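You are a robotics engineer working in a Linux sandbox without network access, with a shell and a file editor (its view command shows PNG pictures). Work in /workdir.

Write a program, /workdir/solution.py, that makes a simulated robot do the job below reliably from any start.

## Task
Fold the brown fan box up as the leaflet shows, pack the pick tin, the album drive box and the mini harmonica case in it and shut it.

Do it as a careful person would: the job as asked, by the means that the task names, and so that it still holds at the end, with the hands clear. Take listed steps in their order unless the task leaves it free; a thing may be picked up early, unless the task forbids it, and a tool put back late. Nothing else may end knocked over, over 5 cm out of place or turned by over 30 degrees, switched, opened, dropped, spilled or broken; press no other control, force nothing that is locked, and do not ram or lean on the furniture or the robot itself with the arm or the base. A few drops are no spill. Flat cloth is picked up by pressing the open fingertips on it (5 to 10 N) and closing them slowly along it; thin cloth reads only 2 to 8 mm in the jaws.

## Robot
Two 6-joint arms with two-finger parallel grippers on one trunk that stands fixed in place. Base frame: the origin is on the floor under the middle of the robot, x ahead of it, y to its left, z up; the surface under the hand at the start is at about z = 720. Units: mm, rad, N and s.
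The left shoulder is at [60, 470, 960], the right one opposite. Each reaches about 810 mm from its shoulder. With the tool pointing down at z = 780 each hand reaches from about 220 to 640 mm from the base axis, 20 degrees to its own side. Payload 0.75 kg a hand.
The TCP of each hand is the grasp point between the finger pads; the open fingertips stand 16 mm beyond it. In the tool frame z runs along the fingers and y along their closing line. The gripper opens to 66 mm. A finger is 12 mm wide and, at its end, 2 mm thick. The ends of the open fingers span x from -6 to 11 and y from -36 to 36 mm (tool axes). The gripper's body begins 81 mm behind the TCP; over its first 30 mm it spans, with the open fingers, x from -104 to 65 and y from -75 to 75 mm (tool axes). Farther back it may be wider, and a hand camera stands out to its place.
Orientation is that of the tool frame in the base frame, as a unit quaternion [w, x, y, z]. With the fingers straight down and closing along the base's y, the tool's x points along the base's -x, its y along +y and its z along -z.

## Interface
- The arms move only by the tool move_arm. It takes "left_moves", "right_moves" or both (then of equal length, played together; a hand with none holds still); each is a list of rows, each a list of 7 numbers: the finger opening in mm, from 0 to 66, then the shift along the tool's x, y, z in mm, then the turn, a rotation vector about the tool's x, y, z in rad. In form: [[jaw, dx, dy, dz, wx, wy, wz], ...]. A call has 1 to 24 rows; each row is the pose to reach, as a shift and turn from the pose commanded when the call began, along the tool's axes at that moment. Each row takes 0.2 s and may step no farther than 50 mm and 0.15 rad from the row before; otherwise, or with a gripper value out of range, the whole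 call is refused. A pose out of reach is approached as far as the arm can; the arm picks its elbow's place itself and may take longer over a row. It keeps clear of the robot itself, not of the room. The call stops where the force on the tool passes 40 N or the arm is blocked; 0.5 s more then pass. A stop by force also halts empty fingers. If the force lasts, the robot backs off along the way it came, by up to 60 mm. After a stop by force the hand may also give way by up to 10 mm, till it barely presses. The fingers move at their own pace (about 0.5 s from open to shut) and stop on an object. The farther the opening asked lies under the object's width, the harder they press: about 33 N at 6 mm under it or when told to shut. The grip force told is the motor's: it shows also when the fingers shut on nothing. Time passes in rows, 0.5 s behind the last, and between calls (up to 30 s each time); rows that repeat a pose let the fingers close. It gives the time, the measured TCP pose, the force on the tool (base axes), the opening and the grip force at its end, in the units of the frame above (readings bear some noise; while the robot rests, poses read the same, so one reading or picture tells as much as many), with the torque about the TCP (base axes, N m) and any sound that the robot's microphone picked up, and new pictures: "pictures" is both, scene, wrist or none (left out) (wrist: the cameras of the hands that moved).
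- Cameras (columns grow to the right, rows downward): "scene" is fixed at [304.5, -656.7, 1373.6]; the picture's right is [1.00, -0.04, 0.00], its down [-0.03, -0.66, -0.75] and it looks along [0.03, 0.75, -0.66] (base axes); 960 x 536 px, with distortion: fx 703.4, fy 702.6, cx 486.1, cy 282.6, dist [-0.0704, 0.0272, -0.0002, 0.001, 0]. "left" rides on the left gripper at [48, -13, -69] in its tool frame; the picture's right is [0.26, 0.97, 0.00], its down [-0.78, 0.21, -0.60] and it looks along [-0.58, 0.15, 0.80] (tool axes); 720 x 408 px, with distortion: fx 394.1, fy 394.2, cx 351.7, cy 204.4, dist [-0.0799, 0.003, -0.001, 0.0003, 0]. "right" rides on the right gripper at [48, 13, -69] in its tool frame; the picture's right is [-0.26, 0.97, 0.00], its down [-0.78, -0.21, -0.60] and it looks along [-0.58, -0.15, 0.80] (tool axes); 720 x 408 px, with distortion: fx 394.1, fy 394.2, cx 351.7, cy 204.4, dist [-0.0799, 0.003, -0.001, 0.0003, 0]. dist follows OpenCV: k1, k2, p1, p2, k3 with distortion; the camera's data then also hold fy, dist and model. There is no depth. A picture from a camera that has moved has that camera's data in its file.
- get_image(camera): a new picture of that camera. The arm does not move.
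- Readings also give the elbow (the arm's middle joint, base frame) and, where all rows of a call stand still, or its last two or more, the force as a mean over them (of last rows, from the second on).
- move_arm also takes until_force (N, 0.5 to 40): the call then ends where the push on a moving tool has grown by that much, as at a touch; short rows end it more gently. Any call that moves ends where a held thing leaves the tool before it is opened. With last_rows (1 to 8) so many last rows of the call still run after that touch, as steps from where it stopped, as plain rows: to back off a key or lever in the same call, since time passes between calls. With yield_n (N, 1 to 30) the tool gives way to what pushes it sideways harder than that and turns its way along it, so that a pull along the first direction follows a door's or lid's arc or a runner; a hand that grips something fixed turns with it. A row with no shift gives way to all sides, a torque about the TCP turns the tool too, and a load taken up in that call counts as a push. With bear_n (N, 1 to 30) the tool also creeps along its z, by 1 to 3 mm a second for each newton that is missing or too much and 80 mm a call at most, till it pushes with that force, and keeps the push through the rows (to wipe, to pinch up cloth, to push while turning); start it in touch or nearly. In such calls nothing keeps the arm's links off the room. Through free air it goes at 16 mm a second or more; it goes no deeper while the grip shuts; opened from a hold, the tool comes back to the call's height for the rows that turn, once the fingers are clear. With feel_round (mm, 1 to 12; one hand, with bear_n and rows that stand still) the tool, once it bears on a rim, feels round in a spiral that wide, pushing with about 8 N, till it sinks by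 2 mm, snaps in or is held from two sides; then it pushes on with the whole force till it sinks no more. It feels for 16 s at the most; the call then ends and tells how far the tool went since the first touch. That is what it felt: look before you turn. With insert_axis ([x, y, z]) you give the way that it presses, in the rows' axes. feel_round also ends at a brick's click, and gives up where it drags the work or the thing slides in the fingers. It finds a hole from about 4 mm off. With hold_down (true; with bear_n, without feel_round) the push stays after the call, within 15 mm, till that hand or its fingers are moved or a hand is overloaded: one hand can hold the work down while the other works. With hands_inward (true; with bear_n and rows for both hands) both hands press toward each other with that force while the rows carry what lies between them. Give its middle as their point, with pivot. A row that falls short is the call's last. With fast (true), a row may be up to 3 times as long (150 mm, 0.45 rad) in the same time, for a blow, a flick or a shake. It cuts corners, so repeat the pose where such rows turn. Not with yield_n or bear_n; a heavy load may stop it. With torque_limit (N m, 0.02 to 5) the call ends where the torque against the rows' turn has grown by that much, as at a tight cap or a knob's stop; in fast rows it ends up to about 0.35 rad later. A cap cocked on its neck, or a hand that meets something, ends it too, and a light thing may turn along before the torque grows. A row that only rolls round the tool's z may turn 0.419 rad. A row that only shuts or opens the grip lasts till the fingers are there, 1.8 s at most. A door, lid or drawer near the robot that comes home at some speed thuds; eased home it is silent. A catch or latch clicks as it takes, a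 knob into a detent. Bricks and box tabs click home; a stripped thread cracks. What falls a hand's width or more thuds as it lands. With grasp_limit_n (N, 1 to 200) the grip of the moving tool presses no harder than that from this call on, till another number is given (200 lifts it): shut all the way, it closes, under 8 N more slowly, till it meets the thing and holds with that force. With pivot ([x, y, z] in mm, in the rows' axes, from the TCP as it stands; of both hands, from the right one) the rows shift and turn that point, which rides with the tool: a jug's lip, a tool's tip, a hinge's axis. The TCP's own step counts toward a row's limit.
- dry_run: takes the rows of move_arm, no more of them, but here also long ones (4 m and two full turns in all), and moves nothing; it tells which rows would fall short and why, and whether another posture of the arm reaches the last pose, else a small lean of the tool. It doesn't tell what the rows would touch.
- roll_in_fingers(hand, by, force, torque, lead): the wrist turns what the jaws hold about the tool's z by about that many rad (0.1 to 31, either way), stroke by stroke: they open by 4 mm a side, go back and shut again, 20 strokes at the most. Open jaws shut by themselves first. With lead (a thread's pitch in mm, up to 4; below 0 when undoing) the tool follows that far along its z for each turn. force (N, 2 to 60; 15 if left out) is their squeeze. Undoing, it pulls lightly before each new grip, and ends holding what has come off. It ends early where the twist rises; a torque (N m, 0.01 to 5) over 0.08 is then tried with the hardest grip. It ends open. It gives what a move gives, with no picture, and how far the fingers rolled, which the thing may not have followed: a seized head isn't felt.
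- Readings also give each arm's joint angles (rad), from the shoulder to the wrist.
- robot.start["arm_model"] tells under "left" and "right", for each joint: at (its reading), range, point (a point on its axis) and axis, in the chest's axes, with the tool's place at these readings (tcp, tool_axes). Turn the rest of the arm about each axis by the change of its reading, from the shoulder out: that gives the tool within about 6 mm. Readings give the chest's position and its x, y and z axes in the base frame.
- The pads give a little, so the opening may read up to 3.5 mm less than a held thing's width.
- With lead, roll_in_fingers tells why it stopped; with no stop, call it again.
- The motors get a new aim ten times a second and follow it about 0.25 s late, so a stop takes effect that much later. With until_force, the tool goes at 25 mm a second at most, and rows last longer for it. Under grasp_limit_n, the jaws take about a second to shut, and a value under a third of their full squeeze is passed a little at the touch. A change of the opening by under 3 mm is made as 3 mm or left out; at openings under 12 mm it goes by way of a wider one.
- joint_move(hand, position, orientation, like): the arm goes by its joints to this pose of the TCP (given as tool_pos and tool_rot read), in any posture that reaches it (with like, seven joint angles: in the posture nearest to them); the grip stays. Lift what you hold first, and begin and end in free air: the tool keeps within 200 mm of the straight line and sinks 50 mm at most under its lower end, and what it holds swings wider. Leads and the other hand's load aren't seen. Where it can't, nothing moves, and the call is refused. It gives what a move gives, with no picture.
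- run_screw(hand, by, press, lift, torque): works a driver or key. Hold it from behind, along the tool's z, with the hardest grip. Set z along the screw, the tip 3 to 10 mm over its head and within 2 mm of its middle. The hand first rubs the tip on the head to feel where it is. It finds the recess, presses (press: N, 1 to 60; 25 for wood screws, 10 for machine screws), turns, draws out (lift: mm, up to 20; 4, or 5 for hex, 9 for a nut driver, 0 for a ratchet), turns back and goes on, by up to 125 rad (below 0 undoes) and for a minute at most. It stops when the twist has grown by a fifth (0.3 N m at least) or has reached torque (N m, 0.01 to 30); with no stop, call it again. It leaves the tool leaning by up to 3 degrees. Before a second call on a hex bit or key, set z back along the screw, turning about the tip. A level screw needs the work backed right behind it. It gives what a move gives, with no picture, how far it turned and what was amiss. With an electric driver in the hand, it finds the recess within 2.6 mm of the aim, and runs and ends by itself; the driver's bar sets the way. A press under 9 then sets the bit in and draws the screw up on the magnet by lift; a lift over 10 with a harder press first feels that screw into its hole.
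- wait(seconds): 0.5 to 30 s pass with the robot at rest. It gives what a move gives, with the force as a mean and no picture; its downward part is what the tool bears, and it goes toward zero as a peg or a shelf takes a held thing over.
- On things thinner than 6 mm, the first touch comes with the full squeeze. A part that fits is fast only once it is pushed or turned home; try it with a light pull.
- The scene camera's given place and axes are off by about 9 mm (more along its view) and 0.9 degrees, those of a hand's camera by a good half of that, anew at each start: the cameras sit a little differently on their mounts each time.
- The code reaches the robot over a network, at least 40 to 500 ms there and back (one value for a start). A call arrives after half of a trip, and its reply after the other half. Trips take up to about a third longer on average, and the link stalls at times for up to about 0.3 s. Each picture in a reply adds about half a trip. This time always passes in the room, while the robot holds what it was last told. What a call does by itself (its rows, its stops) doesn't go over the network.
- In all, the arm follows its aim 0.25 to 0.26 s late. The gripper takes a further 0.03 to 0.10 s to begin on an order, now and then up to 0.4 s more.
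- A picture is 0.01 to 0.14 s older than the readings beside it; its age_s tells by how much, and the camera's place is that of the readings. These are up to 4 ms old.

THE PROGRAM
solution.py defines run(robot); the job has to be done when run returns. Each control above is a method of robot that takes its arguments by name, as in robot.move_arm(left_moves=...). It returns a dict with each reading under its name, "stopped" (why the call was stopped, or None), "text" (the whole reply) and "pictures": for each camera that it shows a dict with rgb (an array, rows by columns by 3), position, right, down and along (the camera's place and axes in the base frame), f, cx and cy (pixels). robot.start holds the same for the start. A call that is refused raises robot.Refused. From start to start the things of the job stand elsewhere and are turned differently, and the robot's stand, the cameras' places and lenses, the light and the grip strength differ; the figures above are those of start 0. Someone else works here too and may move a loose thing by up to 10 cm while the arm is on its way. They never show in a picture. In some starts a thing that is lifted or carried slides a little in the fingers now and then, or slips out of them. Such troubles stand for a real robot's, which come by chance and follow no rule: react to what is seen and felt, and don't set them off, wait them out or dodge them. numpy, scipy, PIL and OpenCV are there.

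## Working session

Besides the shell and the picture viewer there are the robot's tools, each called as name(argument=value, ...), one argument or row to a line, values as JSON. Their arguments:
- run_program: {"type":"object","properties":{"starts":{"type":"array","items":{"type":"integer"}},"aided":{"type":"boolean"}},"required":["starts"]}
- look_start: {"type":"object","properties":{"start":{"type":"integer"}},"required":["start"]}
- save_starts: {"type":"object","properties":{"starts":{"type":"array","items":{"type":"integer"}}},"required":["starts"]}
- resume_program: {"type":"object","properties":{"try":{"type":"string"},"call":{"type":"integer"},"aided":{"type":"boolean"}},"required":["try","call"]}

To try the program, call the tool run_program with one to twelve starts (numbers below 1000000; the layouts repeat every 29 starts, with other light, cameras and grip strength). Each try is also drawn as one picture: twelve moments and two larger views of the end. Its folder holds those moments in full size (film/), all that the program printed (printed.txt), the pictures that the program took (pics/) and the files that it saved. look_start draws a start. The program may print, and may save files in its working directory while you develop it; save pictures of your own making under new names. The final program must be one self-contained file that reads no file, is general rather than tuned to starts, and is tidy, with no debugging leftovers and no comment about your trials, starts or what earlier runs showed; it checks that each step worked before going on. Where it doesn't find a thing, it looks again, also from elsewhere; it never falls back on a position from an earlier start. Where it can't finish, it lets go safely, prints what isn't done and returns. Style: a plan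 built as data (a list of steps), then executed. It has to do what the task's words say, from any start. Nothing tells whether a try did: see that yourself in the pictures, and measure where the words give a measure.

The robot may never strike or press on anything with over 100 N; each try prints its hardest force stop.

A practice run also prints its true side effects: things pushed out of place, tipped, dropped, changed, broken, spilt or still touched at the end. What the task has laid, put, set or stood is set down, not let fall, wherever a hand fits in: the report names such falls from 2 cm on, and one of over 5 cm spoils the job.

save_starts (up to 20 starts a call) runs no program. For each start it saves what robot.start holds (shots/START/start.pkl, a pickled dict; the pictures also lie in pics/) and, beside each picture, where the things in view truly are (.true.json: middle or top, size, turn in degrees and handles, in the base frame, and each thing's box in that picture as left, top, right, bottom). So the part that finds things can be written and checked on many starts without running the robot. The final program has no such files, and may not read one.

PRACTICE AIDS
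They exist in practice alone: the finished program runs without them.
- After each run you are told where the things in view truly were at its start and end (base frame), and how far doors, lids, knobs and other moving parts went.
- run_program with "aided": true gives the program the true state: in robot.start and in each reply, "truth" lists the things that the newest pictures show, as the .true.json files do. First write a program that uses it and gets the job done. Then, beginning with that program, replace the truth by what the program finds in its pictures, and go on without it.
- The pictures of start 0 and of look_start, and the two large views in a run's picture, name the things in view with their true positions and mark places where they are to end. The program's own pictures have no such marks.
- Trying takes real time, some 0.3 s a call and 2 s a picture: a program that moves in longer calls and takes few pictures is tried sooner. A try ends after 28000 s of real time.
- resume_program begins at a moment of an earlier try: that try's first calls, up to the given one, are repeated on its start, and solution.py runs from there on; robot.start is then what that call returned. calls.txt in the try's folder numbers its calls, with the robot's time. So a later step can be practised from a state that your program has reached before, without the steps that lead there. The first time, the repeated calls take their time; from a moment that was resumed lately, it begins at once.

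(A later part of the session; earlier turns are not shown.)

run_program(
  starts=[1024,1025,1026,1027,1028,1029,1030,1031,1032,1033,1034,1035],
)

```text
start 1024: the program ran to its end; ended at 902 s after 406 calls; force stops 0; side effects: none; picture: runs/104_start1024/film.png
truly, at the start (base frame, mm): brown fan box middle [274.0, 242.0, 721.0], turned -141.0 degrees; pick tin middle [371.0, -126.0, 732.0], turned -98.0 degrees; brown fan box inside top [275.0, 241.0, 723.0], turned -141.0 degrees; album drive box middle [445.0, -131.0, 733.0], turned -94.0 degrees; mini harmonica case middle [515.0, -136.0, 734.0], turned -89.0 degrees; brown fan box left back ear middle [418.0, 239.0, 721.0], turned to 0.0 degrees (shut 90.0, open 0.0); brown fan box left lid wing middle [467.0, 161.0, 721.0], turned to 0.0 degrees (shut 90.0, open 0.0); brown fan box left side middle [360.0, 311.0, 721.0], turned to 0.0 degrees (shut 90.0, open 0.0); brown fan box back wall middle [332.0, 169.0, 721.0], turned to -0.0 degrees (shut 90.0, open 0.0); brown fan box lid middle [387.0, 101.0, 721.0], turned to -0.0 degrees (shut 90.0, open 0.0); brown fan box right lid wing middle [310.0, 36.0, 721.0], turned to 0.0 degrees (shut 90.0, open 0.0); brown fan box lid flap middle [439.0, 35.0, 721.0], turned to 0.0 degrees (shut 90.0, open 0.0); brown fan box left front ear middle [301.0, 385.0, 721.0], turned to -0.0 degrees (shut 90.0, open 0.0); box leaflet middle [717.0, 230.0, 853.0], turned -89.0 degrees; brown fan box front wall middle [216.0, 315.0, 721.0], turned to -0.0 degrees (shut 90.0, open 0.0); merchandise tray middle [443.0, -131.0, 725.0], turned -94.0 degrees
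truly, at the end (base frame, mm): brown fan box middle [353.0, 6.0, 721.0], turned 1.0 degrees; pick tin middle [397.0, 14.0, 731.0], turned -89.0 degrees; brown fan box inside top [353.0, 7.0, 723.0], turned 1.0 degrees; album drive box middle [355.0, 13.0, 732.0], turned -84.0 degrees; folded tour t-shirt middle [381.0, -341.0, 772.0], turned -90.0 degrees; folded tour t-shirt middle [377.0, -339.0, 751.0], turned -89.0 degrees; tour t-shirt middle [320.0, 562.0, 757.0], its own corners (two of the hem, then the upper outer ends) [[310.0, 478.0, 722.0], [293.0, 570.0, 722.0], [421.0, 579.0, 721.0], [245.0, 505.0, 721.0]], the middle of its top edge [389.0, 650.0, 727.0], 17% lying open; folded tour t-shirt middle [377.0, -345.0, 730.0], turned -91.0 degrees; merchandise tray middle [443.0, -132.0, 725.0], turned -93.0 degrees
truly, parts that move: brown fan box left back ear turns from 90 (shut) to 0 (open) degrees: 0 at the start, -76.6 to 157 on the way, 89.4 at the end; brown fan box left lid wing turns from 90 (shut) to 0 (open) degrees: 0 at the start, 0 to 172 on the way, 103.2 at the end; brown fan box left side turns from 90 (shut) to 0 (open) degrees: 0 at the start, 0 to 160.2 on the way, 89.5 at the end; brown fan box back wall turns from 90 (shut) to 0 (open) degrees: -0 at the start, -1.7 to 90.5 on the way, 87.5 at the end; brown fan box lid turns from 90 (shut) to 0 (open) degrees: -0 at the start, -0.9 to 93.1 on the way, 93.1 at the end; brown fan box right lid wing turns from 90 (shut) to 0 (open) degrees: 0 at the start, 0 to 172 on the way, 103.1 at the end; brown fan box lid flap turns from 90 (shut) to 0 (open) degrees: 0 at the start, 0 to 138.8 on the way, 86.6 at the end; brown fan box left front ear turns from 90 (shut) to 0 (open) degrees: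 -0 at the start, -76.7 to 163.2 on the way, 89.6 at the end
The box is folded, packed and shut.

start 1025: the program ran to its end; ended at 622 s after 326 calls; force stops 0; side effects: none; picture: runs/104_start1025/film.png
truly, at the start (base frame, mm): brown fan box middle [469.0, 55.0, 721.0], turned -17.0 degrees; pick tin middle [328.0, -306.0, 732.0], turned -91.0 degrees; brown fan box inside top [469.0, 57.0, 723.0], turned -17.0 degrees; album drive box middle [402.0, -302.0, 733.0], turned -87.0 degrees; mini harmonica case middle [472.0, -299.0, 734.0], turned -83.0 degrees; merchandise tray middle [400.0, -303.0, 725.0], turned -87.0 degrees; brown fan box left side middle [363.0, 87.0, 721.0], turned to 0.0 degrees (shut 90.0, open 0.0); brown fan box left front ear middle [336.0, -4.0, 721.0], turned to -0.0 degrees (shut 90.0, open 0.0); brown fan box inner wall middle [427.0, -86.0, 721.0], turned to 0.0 degrees (shut 90.0, open 0.0); folded tour t-shirt middle [431.0, -491.0, 772.0], turned -90.0 degrees; brown fan box left back ear middle [389.0, 176.0, 721.0], turned to 0.0 degrees (shut 90.0, open 0.0); folded tour t-shirt middle [427.0, -489.0, 751.0], turned -89.0 degrees; brown fan box wall top middle [434.0, -60.0, 721.0], turned to -0.0 degrees (shut 90.0, open 0.0); brown fan box front wall middle [442.0, -34.0, 721.0], turned to -0.0 degrees (shut 90.0, open 0.0); brown fan box back wall middle [495.0, 145.0, 721.0], turned to -0.0 degrees (shut 90.0, open 0.0); folded tour t-shirt middle [427.0, -495.0, 730.0], turned -91.0 degrees
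truly, at the end (base frame, mm): brown fan box middle [345.0, -36.0, 721.0], turned -3.0 degrees; pick tin middle [328.0, -306.0, 732.0], turned -91.0 degrees; brown fan box inside top [345.0, -35.0, 723.0], turned -3.0 degrees; album drive box middle [402.0, -302.0, 733.0], turned -87.0 degrees; mini harmonica case middle [472.0, -299.0, 734.0], turned -83.0 degrees; tour t-shirt middle [370.0, 412.0, 757.0], its own corners (two of the hem, then the upper outer ends) [[360.0, 328.0, 722.0], [343.0, 420.0, 722.0], [471.0, 429.0, 721.0], [295.0, 355.0, 721.0]], the middle of its top edge [439.0, 500.0, 727.0], 17% lying open; folded tour t-shirt middle [431.0, -491.0, 772.0], turned -90.0 degrees; folded tour t-shirt middle [427.0, -489.0, 751.0], turned -89.0 degrees; folded tour t-shirt middle [427.0, -495.0, 730.0], turned -91.0 degrees; merchandise tray middle [400.0, -303.0, 725.0], turned -87.0 degrees; brown fan box lid flap middle [359.0, 228.0, 722.0], turned to 0.0 degrees (shut 90.0, open 0.0); brown fan box inner wall middle [338.0, -184.0, 722.0], turned to 1.4 degrees (shut 90.0, open 0.0); brown fan box wall top middle [339.0, -157.0, 722.0], turned to -1.0 degrees (shut 90.0, open 0.0); brown fan box lid middle [355.0, 145.0, 722.0], turned to -0.1 degrees (shut 90.0, open 0.0); brown fan box left lid wing middle [255.0, 153.0, 722.0], turned to 0.2 degrees (shut 90.0, open 0.0); brown fan box front wall middle [340.0, -130.0, 722.0], turned to 0.1 degrees (shut 90.0, open 0.0)
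truly, parts that move: brown fan box left side turns from 90 (shut) to 0 (open) degrees: 0 at the start, 0 to 161.4 on the way, 91.9 at the end; brown fan box left front ear turns from 90 (shut) to 0 (open) degrees: -0 at the start, -78.9 to 161.4 on the way, 89.7 at the end; brown fan box inner wall turns from 90 (shut) to 0 (open) degrees: 0 at the start, 0 to 14.6 on the way, 1.4 at the end; brown fan box left back ear turns from 90 (shut) to 0 (open) degrees: 0 at the start, -78.9 to 162.1 on the way, 90.3 at the end; brown fan box wall top turns from 90 (shut) to 0 (open) degrees: -0 at the start, -1.4 to 14.3 on the way, -1 at the end; brown fan box front wall turns from 90 (shut) to 0 (open) degrees: -0 at the start, -0 to 0.3 on the way, 0.1 at the end; brown fan box back wall turns from 90 (shut) to 0 (open) degrees: -0 at the start, -0 to 0.3 on the way, 0.1 at the end; brown fan box right front ear turns from 90 (shut) to 0 (open) degrees: -0 at the start, -78.3 to 157.5 on the way, 87.5 at the end
Could not raise the front wall: the front stands at -0 degrees.
Could not raise the front wall: the front stands at -0 degrees.
Could not raise the front wall: the front stands at -0 degrees.
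Could not raise the front wall: the front stands at -0 degrees.
Could not raise the front wall: the front stands at -0 degrees.
Could not raise the front wall: the front stands at -0 degrees.
Not done: raise the front wall; roll it over the ears; lock its tabs; fold the right wing; fold the left wing; fold the flap; raise the back wall; pack the pick tin; pack the album drive box; pack the mini harmonica case; shut the lid; press it home; bring the hands clear.

start 1026: the program ran to its end; ended at 931 s after 496 calls; force stops 0; side effects: none; picture: runs/104_start1026/film.png
truly, at the start (base frame, mm): brown fan box middle [324.0, 214.0, 721.0], turned 179.0 degrees; brown fan box inside top [324.0, 212.0, 723.0], turned 179.0 degrees; album drive box middle [350.0, -153.0, 733.0], turned -90.0 degrees; mini harmonica case middle [420.0, -153.0, 734.0], turned -86.0 degrees; merchandise tray middle [348.0, -153.0, 725.0], turned -90.0 degrees; folded tour t-shirt middle [381.0, -341.0, 772.0], turned -90.0 degrees; brown fan box back wall middle [322.0, 120.0, 721.0], turned to -0.0 degrees (shut 90.0, open 0.0); folded tour t-shirt middle [377.0, -339.0, 751.0], turned -89.0 degrees; brown fan box lid middle [321.0, 32.0, 721.0], turned to -0.0 degrees (shut 90.0, open 0.0); brown fan box left back ear middle [433.0, 119.0, 721.0], turned to 0.0 degrees (shut 90.0, open 0.0); brown fan box right back ear middle [212.0, 122.0, 721.0], turned to 0.0 degrees (shut 90.0, open 0.0); brown fan box lid flap middle [320.0, -51.0, 721.0], turned to 0.0 degrees (shut 90.0, open 0.0); brown fan box left side middle [434.0, 212.0, 721.0], turned to 0.0 degrees (shut 90.0, open 0.0); brown fan box right side middle [213.0, 215.0, 721.0], turned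 to 0.0 degrees (shut 90.0, open 0.0); brown fan box left lid wing middle [421.0, 28.0, 721.0], turned to 0.0 degrees (shut 90.0, open 0.0); brown fan box right lid wing middle [221.0, 31.0, 721.0], turned to 0.0 degrees (shut 90.0, open 0.0)
truly, at the end (base frame, mm): brown fan box middle [361.0, -18.0, 721.0], turned 2.0 degrees; pick tin middle [406.0, -7.0, 731.0], turned -87.0 degrees; brown fan box inside top [361.0, -16.0, 723.0], turned 2.0 degrees; album drive box middle [362.0, -8.0, 732.0], turned -85.0 degrees; folded tour t-shirt middle [381.0, -341.0, 772.0], turned -90.0 degrees; folded tour t-shirt middle [377.0, -339.0, 751.0], turned -89.0 degrees; tour t-shirt middle [320.0, 562.0, 757.0], its own corners (two of the hem, then the upper outer ends) [[310.0, 478.0, 722.0], [293.0, 570.0, 722.0], [421.0, 579.0, 721.0], [245.0, 505.0, 721.0]], the middle of its top edge [389.0, 650.0, 727.0], 17% lying open; folded tour t-shirt middle [377.0, -345.0, 730.0], turned -91.0 degrees; merchandise tray middle [348.0, -153.0, 725.0], turned -90.0 degrees; brown fan box wall top middle [363.0, -84.0, 770.0], turned to 88.8 degrees (shut 90.0, open 0.0)
truly, parts that move: brown fan box back wall turns from 90 (shut) to 0 (open) degrees: -0 at the start, -1.2 to 90.5 on the way, 87.4 at the end; brown fan box lid turns from 90 (shut) to 0 (open) degrees: -0 at the start, -0.1 to 92.6 on the way, 92.3 at the end; brown fan box left back ear turns from 90 (shut) to 0 (open) degrees: 0 at the start, -78.9 to 160.2 on the way, 89.5 at the end; brown fan box right back ear turns from 90 (shut) to 0 (open) degrees: 0 at the start, -78.7 to 154.3 on the way, 89.5 at the end; brown fan box lid flap turns from 90 (shut) to 0 (open) degrees: 0 at the start, -0.7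 to 135.8 on the way, 86.2 at the end; brown fan box left side turns from 90 (shut) to 0 (open) degrees: 0 at the start, 0 to 161.1 on the way, 90.7 at the end; brown fan box right side turns from 90 (shut) to 0 (open) degrees: 0 at the start, 0 to 160.9 on the way, 90.7 at the end; brown fan box left lid wing turns from 90 (shut) to 0 (open) degrees: 0 at the start, 0 to 172 on the way, 102.8 at the end
Could not turn it square to the robot: the arm was stopped: out of reach.
The box is folded, packed and shut.

start 1027: the program ran to its end; ended at 797 s after 430 calls; force stops 0; side effects: none; picture: runs/104_start1027/film.png
truly, at the start (base frame, mm): brown fan box middle [422.0, 25.0, 721.0], turned -159.0 degrees; pick tin middle [321.0, -351.0, 732.0], turned -93.0 degrees; brown fan box inside top [422.0, 24.0, 723.0], turned -159.0 degrees; album drive box middle [395.0, -350.0, 733.0], turned -89.0 degrees; mini harmonica case middle [465.0, -349.0, 734.0], turned -85.0 degrees; brown fan box right side middle [318.0, -15.0, 721.0], turned to 0.0 degrees (shut 90.0, open 0.0); brown fan box right back ear middle [352.0, -101.0, 721.0], turned to 0.0 degrees (shut 90.0, open 0.0); brown fan box right front ear middle [284.0, 74.0, 721.0], turned to -0.0 degrees (shut 90.0, open 0.0); brown fan box back wall middle [455.0, -62.0, 721.0], turned to -0.0 degrees (shut 90.0, open 0.0); brown fan box front wall middle [388.0, 112.0, 721.0], turned to -0.0 degrees (shut 90.0, open 0.0); brown fan box right lid wing middle [395.0, -183.0, 721.0], turned to 0.0 degrees (shut 90.0, open 0.0); brown fan box wall top middle [378.0, 138.0, 721.0], turned to -0.0 degrees (shut 90.0, open 0.0); brown fan box inner wall middle [368.0, 163.0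, 721.0], turned to 0.0 degrees (shut 90.0, open 0.0); folded tour t-shirt middle [431.0, -541.0, 772.0], turned -90.0 degrees; brown fan box lid middle [487.0, -144.0, 721.0], turned to 0.0 degrees (shut 90.0, open 0.0); merchandise tray middle [393.0, -350.0, 725.0], turned -89.0 degrees
truly, at the end (base frame, mm): tour t-shirt middle [370.0, 363.0, 757.0], its own corners (two of the hem, then the upper outer ends) [[360.0, 278.0, 722.0], [343.0, 370.0, 722.0], [471.0, 379.0, 721.0], [295.0, 305.0, 721.0]], the middle of its top edge [439.0, 450.0, 727.0], 17% lying open; folded tour t-shirt middle [431.0, -541.0, 772.0], turned -90.0 degrees; folded tour t-shirt middle [427.0, -539.0, 751.0], turned -89.0 degrees; merchandise tray middle [393.0, -350.0, 725.0], turned -89.0 degrees; folded tour t-shirt middle [427.0, -545.0, 730.0], turned -91.0 degrees; brown fan box lid flap middle [342.0, -151.0, 749.0], turned to 86.9 degrees (shut 90.0, open 0.0); brown fan box lid middle [344.0, -86.0, 769.0], turned to 92.8 degrees (shut 90.0, open 0.0)
truly, parts that move: brown fan box right side turns from 90 (shut) to 0 (open) degrees: 0 at the start, 0 to 160.8 on the way, 89.9 at the end; brown fan box right back ear turns from 90 (shut) to 0 (open) degrees: 0 at the start, -78.4 to 157 on the way, 89.4 at the end; brown fan box right front ear turns from 90 (shut) to 0 (open) degrees: -0 at the start, -78.5 to 156.1 on the way, 89.6 at the end; brown fan box back wall turns from 90 (shut) to 0 (open) degrees: -0 at the start, -0.9 to 90.6 on the way, 87.5 at the end; brown fan box front wall turns from 90 (shut) to 0 (open) degrees: -0 at the start, -0.1 to 90.5 on the way, 89.4 at the end; brown fan box right lid wing turns from 90 (shut) to 0 (open) degrees: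 0 at the start, -0.1 to 172 on the way, 97.7 at the end; brown fan box wall top turns from 90 (shut) to 0 (open) degrees: -0 at the start, -0.3 to 98.7 on the way, 83.8 at the end; brown fan box inner wall turns from 90 (shut) to 0 (open) degrees: 0 at the start, -0.3 to 109.6 on the way, 95.3 at the end
Could not pack the mini harmonica case: the arm was stopped: stopped in row 7 (right hand): the held thing left the tool; the commanded pose is now the measured one.
The box is folded, packed and shut.

start 1028: the program ran to its end; ended at 929 s after 493 calls; force stops 1, the hardest at 40 N; side effects: none; picture: runs/104_start1028/film.png
truly, at the start (base frame, mm): brown fan box middle [396.0, 299.0, 722.0], turned 179.0 degrees; pick tin middle [416.0, -125.0, 732.0], turned -74.0 degrees; brown fan box inside top [396.0, 297.0, 723.0], turned 179.0 degrees; album drive box middle [486.0, -99.0, 733.0], turned -69.0 degrees; mini harmonica case middle [551.0, -75.0, 734.0], turned -65.0 degrees; brown fan box back wall middle [395.0, 205.0, 722.0], turned to 0.2 degrees (shut 90.0, open 0.0); brown fan box lid flap middle [392.0, 34.0, 721.0], turned to 0.0 degrees (shut 90.0, open 0.0); merchandise tray middle [484.0, -100.0, 725.0], turned -70.0 degrees; brown fan box right back ear middle [285.0, 208.0, 722.0], turned to 0.2 degrees (shut 90.0, open 0.0); brown fan box lid middle [394.0, 117.0, 721.0], turned to 0.0 degrees (shut 90.0, open 0.0); brown fan box right side middle [286.0, 300.0, 722.0], turned to -0.0 degrees (shut 90.0, open 0.0); brown fan box left back ear middle [505.0, 204.0, 722.0], turned to 0.2 degrees (shut 90.0, open 0.0); brown fan box left side middle [507.0, 297.0, 722.0], turned to -0.0 degrees (shut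 90.0, open 0.0); brown fan box right lid wing middle [294.0, 116.0, 722.0], turned to 0.0 degrees (shut 90.0, open 0.0); brown fan box front wall middle [398.0, 392.0, 722.0], turned to 0.3 degrees (shut 90.0, open 0.0); brown fan box left lid wing middle [494.0, 113.0, 721.0], turned to 0.0 degrees (shut 90.0, open 0.0)
truly, at the end (base frame, mm): brown fan box middle [351.0, 38.0, 721.0], turned 0.0 degrees; brown fan box inside top [351.0, 39.0, 723.0], turned 0.0 degrees; folded tour t-shirt middle [431.0, -341.0, 772.0], turned -90.0 degrees; folded tour t-shirt middle [427.0, -339.0, 751.0], turned -89.0 degrees; folded tour t-shirt middle [427.0, -345.0, 730.0], turned -91.0 degrees; tour t-shirt middle [368.0, 577.0, 749.0], its own corners (two of the hem, then the upper outer ends) [[369.0, 474.0, 722.0], [345.0, 575.0, 722.0], [474.0, 580.0, 721.0], [294.0, 520.0, 721.0]], the middle of its top edge [443.0, 660.0, 726.0], 18% lying open; brown fan box back wall middle [351.0, 108.0, 746.0], turned to 87.4 degrees (shut 90.0, open 0.0); brown fan box left back ear middle [292.0, 104.0, 745.0], turned to 89.5 degrees (shut 90.0, open 0.0); brown fan box right back ear middle [411.0, 103.0, 745.0], turned to 89.4 degrees (shut 90.0, open 0.0)
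truly, parts that move: brown fan box back wall turns from 90 (shut) to 0 (open) degrees: 0.2 at the start, -1 to 90.5 on the way, 87.4 at the end; brown fan box lid flap turns from 90 (shut) to 0 (open) degrees: 0 at the start, 0 to 139.2 on the way, 87.4 at the end; brown fan box right back ear turns from 90 (shut) to 0 (open) degrees: 0.2 at the start, -78.9 to 154.2 on the way, 89.4 at the end; brown fan box lid turns from 90 (shut) to 0 (open) degrees: 0 at the start, -0.5 to 92.3 on the way, 92.1 at the end; brown fan box right side turns from 90 (shut) to 0 (open) degrees: -0 at the start, -0 to 161.1 on the way, 90.3 at the end; brown fan box left back ear turns from 90 (shut) to 0 (open) degrees: 0.2 at the start, -78.9 to 158.6 on the way, 89.5 at the end; brown fan box left side turns from 90 (shut) to 0 (open) degrees: -0 at the start, -0 to 161.8 on the way, 90.9 at the end; brown fan box right lid wing turns from 90 (shut) to 0 (open) degrees: 0 at the start, 0 to 172 on the way, 102.4 at the end
Could not fold up the left side: the arm was stopped: stopped in row 3 (left hand): the force on the tool passed its limit at 40 N (the readings are from after the stop); the commanded pose is now the measured one.
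The box is folded, packed and shut.

start 1029: the program ran to its end; ended at 871 s after 404 calls; force stops 0; side effects: none; picture: runs/104_start1029/film.png
truly, at the start (base frame, mm): brown fan box middle [344.0, 209.0, 721.0], turned -178.0 degrees; pick tin middle [326.0, -153.0, 732.0], turned -94.0 degrees; brown fan box inside top [344.0, 208.0, 723.0], turned -178.0 degrees; album drive box middle [400.0, -153.0, 733.0], turned -90.0 degrees; mini harmonica case middle [470.0, -153.0, 734.0], turned -86.0 degrees; brown fan box back wall middle [346.0, 116.0, 721.0], turned to -0.0 degrees (shut 90.0, open 0.0); brown fan box right back ear middle [236.0, 113.0, 721.0], turned to 0.0 degrees (shut 90.0, open 0.0); brown fan box lid middle [349.0, 28.0, 721.0], turned to -0.0 degrees (shut 90.0, open 0.0); brown fan box left back ear middle [457.0, 120.0, 721.0], turned to 0.0 degrees (shut 90.0, open 0.0); brown fan box right lid wing middle [249.0, 22.0, 721.0], turned to 0.0 degrees (shut 90.0, open 0.0); brown fan box right side middle [233.0, 206.0, 721.0], turned to 0.0 degrees (shut 90.0, open 0.0); folded tour t-shirt middle [431.0, -341.0, 772.0], turned -90.0 degrees; merchandise tray middle [398.0, -153.0, 725.0], turned -90.0 degrees; brown fan box left lid wing middle [449.0, 28.0, 721.0], turned to 0.0 degrees (shut 90.0, open 0.0); brown fan box left side middle [454.0, 213.0, 721.0], turned to 0.0 degrees (shut 90.0, open 0.0); folded tour t-shirt middle [427.0, -339.0, 751.0], turned -89.0 degrees
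truly, at the end (base frame, mm): brown fan box middle [349.0, -16.0, 721.0], turned 1.0 degrees; brown fan box inside top [349.0, -15.0, 723.0], turned 1.0 degrees; folded tour t-shirt middle [431.0, -341.0, 772.0], turned -90.0 degrees; folded tour t-shirt middle [427.0, -339.0, 751.0], turned -89.0 degrees; tour t-shirt middle [370.0, 562.0, 757.0], its own corners (two of the hem, then the upper outer ends) [[360.0, 478.0, 722.0], [343.0, 570.0, 722.0], [471.0, 579.0, 721.0], [295.0, 505.0, 721.0]], the middle of its top edge [439.0, 650.0, 727.0], 17% lying open; folded tour t-shirt middle [427.0, -345.0, 730.0], turned -91.0 degrees; merchandise tray middle [398.0, -153.0, 725.0], turned -90.0 degrees; brown fan box wall top middle [350.0, -82.0, 770.0], turned to 86.8 degrees (shut 90.0, open 0.0)
truly, parts that move: brown fan box back wall turns from 90 (shut) to 0 (open) degrees: -0 at the start, -0.9 to 90.5 on the way, 87.4 at the end; brown fan box right back ear turns from 90 (shut) to 0 (open) degrees: 0 at the start, -78.7 to 153.3 on the way, 89.4 at the end; brown fan box lid turns from 90 (shut) to 0 (open) degrees: -0 at the start, -0.2 to 93.2 on the way, 92.3 at the end; brown fan box left back ear turns from 90 (shut) to 0 (open) degrees: 0 at the start, -78.9 to 158.8 on the way, 89.4 at the end; brown fan box right lid wing turns from 90 (shut) to 0 (open) degrees: 0 at the start, 0 to 172 on the way, 102.9 at the end; brown fan box right side turns from 90 (shut) to 0 (open) degrees: 0 at the start, 0 to 160.9 on the way, 90.6 at the end; brown fan box left lid wing turns from 90 (shut) to 0 (open) degrees: 0 at the start, 0 to 172 on the way, 102.9 at the end; brown fan box left side turns from 90 (shut) to 0 (open) degrees: 0 at the start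, 0 to 161.4 on the way, 90.5 at the end
The box is folded, packed and shut.

start 1030: the program ran to its end; ended at 817 s after 437 calls; force stops 1, the hardest at 46 N; side effects: none; picture: runs/104_start1030/film.png
truly, at the start (base frame, mm): brown fan box middle [394.0, 245.0, 721.0], turned -38.0 degrees; pick tin middle [294.0, -181.0, 732.0], turned -101.0 degrees; brown fan box inside top [395.0, 246.0, 723.0], turned -38.0 degrees; album drive box middle [368.0, -189.0, 733.0], turned -96.0 degrees; mini harmonica case middle [437.0, -197.0, 734.0], turned -92.0 degrees; brown fan box front wall middle [336.0, 172.0, 721.0], turned to -0.0 degrees (shut 90.0, open 0.0); brown fan box wall top middle [319.0, 150.0, 721.0], turned to -0.0 degrees (shut 90.0, open 0.0); brown fan box left side middle [308.0, 314.0, 721.0], turned to 0.0 degrees (shut 90.0, open 0.0); brown fan box inner wall middle [303.0, 129.0, 721.0], turned to 0.0 degrees (shut 90.0, open 0.0); brown fan box left front ear middle [249.0, 239.0, 721.0], turned to -0.0 degrees (shut 90.0, open 0.0); brown fan box right side middle [481.0, 176.0, 721.0], turned to 0.0 degrees (shut 90.0, open 0.0); brown fan box right front ear middle [422.0, 102.0, 721.0], turned to -0.0 degrees (shut 90.0, open 0.0); brown fan box back wall middle [452.0, 318.0, 721.0], turned to -0.0 degrees (shut 90.0, open 0.0); brown fan box left back ear middle [366.0, 386.0, 721.0], turned to 0.0 degrees (shut 90.0, open 0.0); merchandise tray middle [366.0, -189.0, 725.0], turned -97.0 degrees; brown fan box right back ear middle [539.0, 249.0, 721.0], turned to 0.0 degrees (shut 90.0, open 0.0)
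truly, at the end (base frame, mm): brown fan box middle [346.0, -30.0, 721.0], turned -1.0 degrees; brown fan box inside top [346.0, -29.0, 723.0], turned -1.0 degrees; folded tour t-shirt middle [381.0, -391.0, 772.0], turned -90.0 degrees; folded tour t-shirt middle [377.0, -389.0, 751.0], turned -89.0 degrees; tour t-shirt middle [320.0, 512.0, 757.0], its own corners (two of the hem, then the upper outer ends) [[310.0, 428.0, 722.0], [293.0, 520.0, 722.0], [421.0, 529.0, 721.0], [245.0, 455.0, 721.0]], the middle of its top edge [389.0, 600.0, 727.0], 17% lying open; folded tour t-shirt middle [377.0, -395.0, 730.0], turned -91.0 degrees; merchandise tray middle [366.0, -189.0, 725.0], turned -97.0 degrees; brown fan box wall top middle [344.0, -96.0, 770.0], turned to 89.1 degrees (shut 90.0, open 0.0); brown fan box front wall middle [344.0, -100.0, 746.0], turned to 89.4 degrees (shut 90.0, open 0.0); brown fan box inner wall middle [344.0, -93.0, 746.0], turned to 90.6 degrees (shut 90.0, open 0.0); brown fan box lid flap middle [345.0, -88.0, 750.0], turned to 86.5 degrees (shut 90.0, open 0.0)
truly, parts that move: brown fan box front wall turns from 90 (shut) to 0 (open) degrees: -0 at the start, -0.1 to 90.5 on the way, 89.4 at the end; brown fan box wall top turns from 90 (shut) to 0 (open) degrees: -0 at the start, -0.8 to 98.2 on the way, 89.1 at the end; brown fan box left side turns from 90 (shut) to 0 (open) degrees: 0 at the start, 0 to 161 on the way, 89.2 at the end; brown fan box inner wall turns from 90 (shut) to 0 (open) degrees: 0 at the start, 0 to 109.9 on the way, 90.6 at the end; brown fan box left front ear turns from 90 (shut) to 0 (open) degrees: -0 at the start, -78.9 to 165.7 on the way, 89.6 at the end; brown fan box right side turns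 from 90 (shut) to 0 (open) degrees: 0 at the start, 0 to 160.9 on the way, 90.8 at the end; brown fan box right front ear turns from 90 (shut) to 0 (open) degrees: -0 at the start, -78.6 to 157.4 on the way, 89.6 at the end; brown fan box back wall turns from 90 (shut) to 0 (open) degrees: -0 at the start, -0.9 to 90.5 on the way, 87.4 at the end
Could not fold the left wing: the arm was stopped: stopped in row 6 (left hand): the force on the tool passed its limit at 46 N (the readings are from after the stop); the commanded pose is now the measured one.
The box is folded, packed and shut.

start 1031: the program ran to its end; ended at 996 s after 470 calls; force stops 0; side effects: ts shirt was pushed out of place; picture: runs/104_start1031/film.png
truly, at the start (base frame, mm): brown fan box middle [373.0, 98.0, 722.0], turned 33.0 degrees; pick tin middle [320.0, -311.0, 732.0], turned -91.0 degrees; brown fan box inside top [372.0, 100.0, 723.0], turned 33.0 degrees; album drive box middle [394.0, -307.0, 733.0], turned -87.0 degrees; mini harmonica case middle [464.0, -304.0, 734.0], turned -83.0 degrees; brown fan box left side middle [280.0, 38.0, 722.0], turned to 0.0 degrees (shut 90.0, open 0.0); brown fan box front wall middle [423.0, 20.0, 722.0], turned to -0.0 degrees (shut 90.0, open 0.0); brown fan box back wall middle [322.0, 177.0, 722.0], turned to 0.5 degrees (shut 90.0, open 0.0); brown fan box left front ear middle [332.0, -41.0, 722.0], turned to 0.0 degrees (shut 90.0, open 0.0); brown fan box wall top middle [438.0, -3.0, 722.0], turned to 0.0 degrees (shut 90.0, open 0.0); brown fan box left back ear middle [230.0, 116.0, 722.0], turned to -0.0 degrees (shut 90.0, open 0.0); brown fan box inner wall middle [453.0, -26.0, 722.0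], turned to 0.0 degrees (shut 90.0, open 0.0); brown fan box right side middle [466.0, 158.0, 722.0], turned to -0.0 degrees (shut 90.0, open 0.0); brown fan box right front ear middle [517.0, 79.0, 722.0], turned to -0.0 degrees (shut 90.0, open 0.0); brown fan box right back ear middle [415.0, 236.0, 722.0], turned to -0.0 degrees (shut 90.0, open 0.0); brown fan box lid middle [274.0, 250.0, 723.0], turned to 0.3 degrees (shut 90.0, open 0.0)
truly, at the end (base frame, mm): brown fan box middle [354.0, -91.0, 721.0], turned 2.0 degrees; tour t-shirt middle [362.0, 391.0, 746.0], its own corners (two of the hem, then the upper outer ends) [[417.0, 308.0, 727.0], [355.0, 386.0, 722.0], [459.0, 463.0, 721.0], [329.0, 284.0, 721.0]], the middle of its top edge [376.0, 508.0, 724.0], 20% lying open; folded tour t-shirt middle [431.0, -491.0, 772.0], turned -90.0 degrees; folded tour t-shirt middle [427.0, -489.0, 751.0], turned -89.0 degrees; merchandise tray middle [392.0, -307.0, 725.0], turned -87.0 degrees; brown fan box wall top middle [356.0, -157.0, 770.0], turned to 86.2 degrees (shut 90.0, open 0.0); brown fan box front wall middle [356.0, -161.0, 746.0], turned to 89.4 degrees (shut 90.0, open 0.0); brown fan box lid flap middle [356.0, -149.0, 751.0], turned to 86.9 degrees (shut 90.0, open 0.0); brown fan box lid middle [354.0, -84.0, 770.0], turned to 92.3 degrees (shut 90.0, open 0.0)
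truly, parts that move: brown fan box left side turns from 90 (shut) to 0 (open) degrees: 0 at the start, 0 to 161.1 on the way, 89.9 at the end; brown fan box front wall turns from 90 (shut) to 0 (open) degrees: -0 at the start, -0.1 to 90.5 on the way, 89.4 at the end; brown fan box back wall turns from 90 (shut) to 0 (open) degrees: 0.5 at the start, -1.4 to 90.5 on the way, 87.4 at the end; brown fan box left front ear turns from 90 (shut) to 0 (open) degrees: 0 at the start, -78.9 to 158.6 on the way, 89.6 at the end; brown fan box wall top turns from 90 (shut) to 0 (open) degrees: 0 at the start, -0.2 to 98.8 on the way, 86.2 at the end; brown fan box left back ear turns from 90 (shut) to 0 (open) degrees: -0 at the start, -78.9 to 163 on the way, 89.4 at the end; brown fan box inner wall turns from 90 (shut) to 0 (open) degrees: 0 at the start, -0.1 to 110.9 on the way, 93.3 at the end; brown fan box right side turns from 90 (shut) to 0 (open) degrees: -0 at the start, -0 to 160.5 on the way, 91 at the end
Could not slide it into the open: the cloth is caught fast on the blank.
The box is folded, packed and shut.

start 1032: the program ran to its end; ended at 841 s after 416 calls; force stops 0; side effects: none; picture: runs/104_start1032/film.png
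truly, at the start (base frame, mm): brown fan box middle [441.0, 89.0, 722.0], turned 8.0 degrees; pick tin middle [438.0, -224.0, 732.0], turned 85.0 degrees; brown fan box inside top [441.0, 90.0, 723.0], turned 8.0 degrees; album drive box middle [364.0, -223.0, 733.0], turned 89.0 degrees; mini harmonica case middle [294.0, -222.0, 734.0], turned 94.0 degrees; merchandise tray middle [366.0, -223.0, 725.0], turned 89.0 degrees; brown fan box left side middle [332.0, 72.0, 722.0], turned to 0.0 degrees (shut 90.0, open 0.0); brown fan box left front ear middle [346.0, -21.0, 722.0], turned to -0.0 degrees (shut 90.0, open 0.0); folded tour t-shirt middle [431.0, -441.0, 772.0], turned -90.0 degrees; brown fan box front wall middle [455.0, -4.0, 722.0], turned to -0.0 degrees (shut 90.0, open 0.0); brown fan box left back ear middle [318.0, 164.0, 721.0], turned to 0.0 degrees (shut 90.0, open 0.0); folded tour t-shirt middle [427.0, -439.0, 751.0], turned -89.0 degrees; brown fan box wall top middle [459.0, -31.0, 722.0], turned to -0.0 degrees (shut 90.0, open 0.0); brown fan box inner wall middle [463.0, -57.0, 722.0], turned to 0.0 degrees (shut 90.0, open 0.0); brown fan box back wall middle [428.0, 181.0, 722.0], turned to 0.2 degrees (shut 90.0, open 0.0); folded tour t-shirt middle [427.0, -445.0, 730.0], turned -91.0 degrees
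truly, at the end (base frame, mm): folded tour t-shirt middle [431.0, -441.0, 772.0], turned -90.0 degrees; tour t-shirt middle [367.0, 479.0, 749.0], its own corners (two of the hem, then the upper outer ends) [[355.0, 375.0, 722.0], [347.0, 479.0, 722.0], [475.0, 481.0, 721.0], [298.0, 418.0, 721.0]], the middle of its top edge [440.0, 561.0, 725.0], 18% lying open; folded tour t-shirt middle [427.0, -439.0, 751.0], turned -89.0 degrees; folded tour t-shirt middle [427.0, -445.0, 730.0], turned -91.0 degrees; merchandise tray middle [366.0, -223.0, 725.0], turned 89.0 degrees; brown fan box wall top middle [358.0, -112.0, 770.0], turned to 85.3 degrees (shut 90.0, open 0.0); brown fan box front wall middle [358.0, -115.0, 746.0], turned to 89.4 degrees (shut 90.0, open 0.0); brown fan box lid flap middle [358.0, -104.0, 751.0], turned to 87.1 degrees (shut 90.0, open 0.0)
truly, parts that move: brown fan box left side turns from 90 (shut) to 0 (open) degrees: 0 at the start, 0 to 160.7 on the way, 89.9 at the end; brown fan box left front ear turns from 90 (shut) to 0 (open) degrees: -0 at the start, -78 to 165.5 on the way, 89.6 at the end; brown fan box front wall turns from 90 (shut) to 0 (open) degrees: -0 at the start, -0.1 to 90.4 on the way, 89.4 at the end; brown fan box left back ear turns from 90 (shut) to 0 (open) degrees: 0 at the start, -78 to 159.6 on the way, 89.4 at the end; brown fan box wall top turns from 90 (shut) to 0 (open) degrees: -0 at the start, -1 to 98.2 on the way, 85.3 at the end; brown fan box inner wall turns from 90 (shut) to 0 (open) degrees: 0 at the start, 0 to 109.8 on the way, 94 at the end; brown fan box back wall turns from 90 (shut) to 0 (open) degrees: 0.2 at the start, -0.8 to 90.5 on the way, 87.4 at the end; brown fan box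 lid flap turns from 90 (shut) to 0 (open) degrees: 0 at the start, 0 to 136.7 on the way, 87.1 at the end
The box is folded, packed and shut.

start 1033: the program ran to its end; ended at 914 s after 443 calls; force stops 1, the hardest at 40 N; side effects: none; picture: runs/104_start1033/film.png
truly, at the start (base frame, mm): brown fan box middle [325.0, 246.0, 721.0], turned -171.0 degrees; pick tin middle [324.0, -153.0, 732.0], turned -93.0 degrees; brown fan box inside top [325.0, 244.0, 723.0], turned -171.0 degrees; album drive box middle [398.0, -152.0, 733.0], turned -89.0 degrees; mini harmonica case middle [468.0, -150.0, 734.0], turned -85.0 degrees; merchandise tray middle [396.0, -152.0, 725.0], turned -89.0 degrees; brown fan box back wall middle [340.0, 154.0, 721.0], turned to -0.0 degrees (shut 90.0, open 0.0); brown fan box lid flap middle [368.0, -16.0, 721.0], turned to 0.0 degrees (shut 90.0, open 0.0); folded tour t-shirt middle [431.0, -341.0, 772.0], turned -90.0 degrees; brown fan box left back ear middle [449.0, 172.0, 721.0], turned to 0.0 degrees (shut 90.0, open 0.0); brown fan box left side middle [434.0, 264.0, 721.0], turned to 0.0 degrees (shut 90.0, open 0.0); folded tour t-shirt middle [427.0, -339.0, 751.0], turned -89.0 degrees; brown fan box lid middle [354.0, 67.0, 721.0], turned to -0.0 degrees (shut 90.0, open 0.0); brown fan box left lid wing middle [453.0, 80.0, 721.0], turned to 0.0 degrees (shut 90.0, open 0.0); brown fan box right back ear middle [231.0, 136.0, 721.0], turned to 0.0 degrees (shut 90.0, open 0.0); brown fan box right side middle [216.0, 228.0, 721.0], turned to 0.0 degrees (shut 90.0, open 0.0)
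truly, at the end (base frame, mm): brown fan box middle [348.0, -19.0, 721.0], turned 1.0 degrees; pick tin middle [388.0, -13.0, 731.0], turned -88.0 degrees; brown fan box inside top [348.0, -17.0, 723.0], turned 1.0 degrees; folded tour t-shirt middle [431.0, -341.0, 772.0], turned -90.0 degrees; folded tour t-shirt middle [427.0, -339.0, 751.0], turned -89.0 degrees; tour t-shirt middle [370.0, 562.0, 757.0], its own corners (two of the hem, then the upper outer ends) [[360.0, 478.0, 722.0], [343.0, 570.0, 722.0], [471.0, 579.0, 721.0], [295.0, 505.0, 721.0]], the middle of its top edge [439.0, 650.0, 727.0], 17% lying open; folded tour t-shirt middle [427.0, -345.0, 730.0], turned -91.0 degrees; merchandise tray middle [396.0, -153.0, 725.0], turned -89.0 degrees; brown fan box wall top middle [349.0, -85.0, 770.0], turned to 88.3 degrees (shut 90.0, open 0.0)
truly, parts that move: brown fan box back wall turns from 90 (shut) to 0 (open) degrees: -0 at the start, -1.1 to 90.5 on the way, 87.4 at the end; brown fan box lid flap turns from 90 (shut) to 0 (open) degrees: 0 at the start, 0 to 138.2 on the way, 87.1 at the end; brown fan box left back ear turns from 90 (shut) to 0 (open) degrees: 0 at the start, -76.2 to 158.5 on the way, 89.4 at the end; brown fan box left side turns from 90 (shut) to 0 (open) degrees: 0 at the start, 0 to 160.2 on the way, 89.2 at the end; brown fan box lid turns from 90 (shut) to 0 (open) degrees: -0 at the start, -0.4 to 92.3 on the way, 92.3 at the end; brown fan box left lid wing turns from 90 (shut) to 0 (open) degrees: 0 at the start, 0 to 172 on the way, 103 at the end; brown fan box right back ear turns from 90 (shut) to 0 (open) degrees: 0 at the start, -78.3 to 154.4 on the way, 89.4 at the end; brown fan box right side turns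 from 90 (shut) to 0 (open) degrees: 0 at the start, 0 to 160.8 on the way, 90.5 at the end
Could not fold up the left side: the arm was stopped: stopped in row 7 (left hand): the force on the tool passed its limit at 40 N (the readings are from after the stop); the commanded pose is now the measured one.
The box is folded, packed and shut.

start 1034: the program ran to its end; ended at 946 s after 434 calls; force stops 0; side effects: none; picture: runs/104_start1034/film.png
truly, at the start (base frame, mm): brown fan box middle [353.0, 208.0, 721.0], turned 175.0 degrees; pick tin middle [326.0, -153.0, 732.0], turned -94.0 degrees; brown fan box inside top [352.0, 206.0, 723.0], turned 175.0 degrees; album drive box middle [400.0, -153.0, 733.0], turned -90.0 degrees; mini harmonica case middle [470.0, -153.0, 734.0], turned -86.0 degrees; merchandise tray middle [398.0, -153.0, 725.0], turned -90.0 degrees; folded tour t-shirt middle [431.0, -341.0, 772.0], turned -90.0 degrees; brown fan box lid flap middle [331.0, -56.0, 721.0], turned to 0.0 degrees (shut 90.0, open 0.0); folded tour t-shirt middle [427.0, -339.0, 751.0], turned -89.0 degrees; folded tour t-shirt middle [427.0, -345.0, 730.0], turned -91.0 degrees; brown fan box left lid wing middle [437.0, 16.0, 721.0], turned to 0.0 degrees (shut 90.0, open 0.0); brown fan box lid middle [338.0, 27.0, 721.0], turned to -0.0 degrees (shut 90.0, open 0.0); brown fan box front wall middle [360.0, 301.0, 721.0], turned to -0.0 degrees (shut 90.0, open 0.0); brown fan box back wall middle [345.0, 115.0, 721.0], turned to -0.0 degrees (shut 90.0, open 0.0); brown fan box left side middle [463.0, 198.0, 721.0], turned to 0.0 degrees (shut 90.0, open 0.0); brown fan box right side middle [242.0, 217.0, 721.0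], turned to 0.0 degrees (shut 90.0, open 0.0)
truly, at the end (base frame, mm): brown fan box middle [352.0, -23.0, 721.0], turned 0.0 degrees; brown fan box inside top [352.0, -21.0, 723.0], turned 0.0 degrees; folded tour t-shirt middle [431.0, -341.0, 772.0], turned -90.0 degrees; folded tour t-shirt middle [427.0, -339.0, 751.0], turned -89.0 degrees; tour t-shirt middle [370.0, 562.0, 757.0], its own corners (two of the hem, then the upper outer ends) [[360.0, 478.0, 722.0], [343.0, 570.0, 722.0], [471.0, 579.0, 721.0], [295.0, 505.0, 721.0]], the middle of its top edge [439.0, 650.0, 727.0], 17% lying open; folded tour t-shirt middle [427.0, -345.0, 730.0], turned -91.0 degrees; merchandise tray middle [398.0, -154.0, 725.0], turned -90.0 degrees; brown fan box wall top middle [352.0, -89.0, 770.0], turned to 84.1 degrees (shut 90.0, open 0.0); brown fan box front wall middle [352.0, -92.0, 746.0], turned to 89.4 degrees (shut 90.0, open 0.0)
truly, parts that move: brown fan box lid flap turns from 90 (shut) to 0 (open) degrees: 0 at the start, 0 to 130.7 on the way, 86.7 at the end; brown fan box left lid wing turns from 90 (shut) to 0 (open) degrees: 0 at the start, 0 to 172 on the way, 102.9 at the end; brown fan box lid turns from 90 (shut) to 0 (open) degrees: -0 at the start, -0.2 to 93 on the way, 92.9 at the end; brown fan box front wall turns from 90 (shut) to 0 (open) degrees: -0 at the start, -0.1 to 90.5 on the way, 89.4 at the end; brown fan box back wall turns from 90 (shut) to 0 (open) degrees: -0 at the start, -0.9 to 90.5 on the way, 87.5 at the end; brown fan box left side turns from 90 (shut) to 0 (open) degrees: 0 at the start, 0 to 161.2 on the way, 89.3 at the end; brown fan box right side turns from 90 (shut) to 0 (open) degrees: 0 at the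 start, 0 to 160.5 on the way, 90.8 at the end; brown fan box inner wall turns from 90 (shut) to 0 (open) degrees: 0 at the start, 0 to 109.4 on the way, 95 at the end
The box is folded, packed and shut.

start 1035: the program ran to its end; ended at 832 s after 458 calls; force stops 1, the hardest at 40 N; side effects: none; picture: runs/104_start1035/film.png
truly, at the start (base frame, mm): brown fan box middle [317.0, 244.0, 721.0], turned -169.0 degrees; pick tin middle [305.0, -157.0, 732.0], turned -94.0 degrees; brown fan box inside top [318.0, 242.0, 723.0], turned -169.0 degrees; album drive box middle [379.0, -156.0, 733.0], turned -89.0 degrees; mini harmonica case middle [449.0, -155.0, 734.0], turned -85.0 degrees; brown fan box lid flap middle [366.0, -17.0, 721.0], turned to 0.0 degrees (shut 90.0, open 0.0); merchandise tray middle [377.0, -156.0, 725.0], turned -89.0 degrees; brown fan box lid middle [351.0, 65.0, 721.0], turned to -0.0 degrees (shut 90.0, open 0.0); brown fan box right lid wing middle [253.0, 44.0, 721.0], turned to 0.0 degrees (shut 90.0, open 0.0); brown fan box left lid wing middle [450.0, 81.0, 721.0], turned to 0.0 degrees (shut 90.0, open 0.0); brown fan box back wall middle [334.0, 152.0, 721.0], turned to -0.0 degrees (shut 90.0, open 0.0); brown fan box right back ear middle [226.0, 132.0, 721.0], turned to 0.0 degrees (shut 90.0, open 0.0); brown fan box right side middle [208.0, 223.0, 721.0], turned to 0.0 degrees (shut 90.0, open 0.0); folded tour t-shirt middle [431.0, -341.0, 772.0], turned -90.0 degrees; brown fan box left back ear middle [443.0, 173.0, 721.0], turned to 0.0 degrees (shut 90.0, open 0.0); brown fan box left side middle [426.0, 264.0, 721.0], turned to 0.0 degrees (shut 90.0, open 0.0)
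truly, at the end (base frame, mm): folded tour t-shirt middle [431.0, -341.0, 772.0], turned -90.0 degrees; folded tour t-shirt middle [427.0, -339.0, 751.0], turned -89.0 degrees; tour t-shirt middle [370.0, 562.0, 757.0], its own corners (two of the hem, then the upper outer ends) [[360.0, 478.0, 722.0], [343.0, 570.0, 722.0], [471.0, 579.0, 721.0], [295.0, 505.0, 721.0]], the middle of its top edge [439.0, 650.0, 727.0], 17% lying open; folded tour t-shirt middle [427.0, -345.0, 730.0], turned -91.0 degrees; merchandise tray middle [377.0, -156.0, 725.0], turned -89.0 degrees
truly, parts that move: brown fan box lid flap turns from 90 (shut) to 0 (open) degrees: 0 at the start, 0 to 132.1 on the way, 86.4 at the end; brown fan box lid turns from 90 (shut) to 0 (open) degrees: -0 at the start, -0.2 to 92.7 on the way, 92.4 at the end; brown fan box right lid wing turns from 90 (shut) to 0 (open) degrees: 0 at the start, -0.1 to 172 on the way, 102.9 at the end; brown fan box left lid wing turns from 90 (shut) to 0 (open) degrees: 0 at the start, 0 to 172 on the way, 102.8 at the end; brown fan box back wall turns from 90 (shut) to 0 (open) degrees: -0 at the start, -0.8 to 90.5 on the way, 87.4 at the end; brown fan box right back ear turns from 90 (shut) to 0 (open) degrees: 0 at the start, -78.8 to 154.8 on the way, 89.5 at the end; brown fan box right side turns from 90 (shut) to 0 (open) degrees: 0 at the start, 0 to 161 on the way, 90.7 at the end; brown fan box left back ear turns from 90 (shut) to 0 (open) degrees: 0 at the start, -78.9 to 160.3 on the way, 89.5 at the end
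Could not fold up the left side: the arm was stopped: stopped in row 8 (left hand): the force on the tool passed its limit at 40 N (the readings are from after the stop); the commanded pose is now the measured one.
Could not pack the pick tin: the arm was stopped: stopped in row 8 (right hand): the held thing left the tool; the commanded pose is now the measured one.
The box is folded, packed and shut.
```

```bash
cd /workdir && sed -n '/    def across_front/,/    def roll_front/p' src/e_job.py && ls runs/104_start1025/pics | grep png | sed -n '30,75p' | tr '\n' ' '
```

```text
    def across_front(self, y, z, lean, jaw, finger, push=(0, 0), pace=10.0, down=0.0):
        """A waypoint for the right hand closing across the front wall; (y, z) is the place of the outer
        (finger -1) or the inner (1) fingertip."""
        middle = vec(0, y, z) - finger * jaw / 2 * vec(0, cosd(lean), sind(lean))
        return self.way(middle, tool((0, -lean), -EX), jaw, (0, *push), pace, down)

    def lip_front(self):
        """Bend the inner wall up off the table, by the outer finger's pad against its edge."""
        def at(y, z, push=(0, 0), pace=5.0, down=0.0):
            return self.across_front(y + off, z, 8, 66, -1, push, pace, down)

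        def arc(angle):
            spoke, ahead = vec(-cosd(angle), sind(angle)), vec(sind(angle), cosd(angle))
            return at(*(vec(-122, 0) + 48 * spoke), ahead * min(4, angle / 9) - spoke * np.interp(angle, (30, 45), (9, 6)), 8)

        off = 0.0
        self.bring(WORK_X, self.flat_y)
        self.ready("right", (0, 20), (0, -70))
        self.fly("right", at(-175, 0).tip)
        off = -self.meet_edge("right", at(-170, 0).tip, -EY, 9, 1.5)
        self.work("right", [at(-170, 0, (9, 0), down=1)] * 2 + [arc(a) for a in (2.5, 5, 8, 11, 14, 18, 23, 28, 28)])
        for angle in range(32, 69, 4):
            self.work("right", [arc(angle)] * 2)
            _, y, z = self.local("right") - 33 * vec(0, cosd(8), sind(8)) - (0, off - 122, 0)
            if np.arctan2(z, -y) > np.radians(40):
                break
        self.work("right", [at(-157, 33), at(-180, 32, pace=15)])
        if np.hypot(y, z) < 35:
            raise Failed("the finger slipped off the edge")
        self.known.expect("top", 1, 2)
        self.known.expect("inner", 12, 5)

    def raise_front(self):
        """Push the inner wall up, lift the front wall by the fold at its end, then get under it and stand it up."""
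        def at(y, z, push=(0, 0), pace=10.0):
            return self.across_front(y, z, 28, 66, -1, push, pace)

        def arc(angle, radius, bend, squeeze=0.0):
            spoke, ahead = vec(-cosd(angle), sind(angle)), vec(sind(angle), cosd(angle))
            return at(*(vec(-69, 0) + radius * spoke), ahead * bend - spoke * squeeze, 8)

        self.ready("right", (0, 20), (0, -70))
        self.known.expect("front", self.known.angle("front"), 25)
        if self.local("right")[2] > 60:
            self.fly("right", at(-184, 40).tip)
        self.work("right", [at(-184, 40, pace=25), at(-182, 14, pace=25), at(-178, 2), arc(2, 92, 1), arc(8, 88, 1.3), arc(16, 83, 1.5), arc(23, 77, 2)])
        self.work("right", [at(-135, 18, (1, 0)), at(-128, 6, (2, 0)), at(-124, 2, (4, 0)), at(-124, 2, (6, 0))]
                  + [arc(a, 55, min(4, a / 4), 6) for a in (5, 9, 14, 20, 27, 34, 41, 48, 48, 48)])
        self.work("right", [arc(46, 56, 0), arc(25, 62, 0), at(-130, 4), at(-118, 4, (1, 0))]
                  + [arc(a, r, 3.5) for a, r in ((14, 45), (25, 42), (40, 41), (55, 41), (70, 41), (84, 41))])
        self.work("right", [arc(84, 41, 3.5)] * 5 + [at(-85, 45, pace=15), at(-125, 60, pace=15), at(-150, 100, pace=25)])
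        self.known.expect("top", 4, 3)
        self.known.expect("inner", 16, 5)
        self.check("right", (0, -90), "front", 45, 33, **FROM_ASIDE)

    def roll_front(self):
095_right.png 122_right.png 149_right.png 159_right.png 164_left.png 172_left.png 181_left.png 191_right.png 196_right.png 207_right.png 217_right.png 222_right.png 232_right.png 247_right.png 249_right.png 256_right.png 262_right.png 270_right.png 272_right.png 279_right.png 285_right.png 293_right.png 295_right.png 302_right.png 307_right.png 315_right.png 317_right.png 325_right.png 330_right.png 338_right.png 340_right.png 347_right.png 352_right.png 360_right.png 362_right.png 369_right.png 
```

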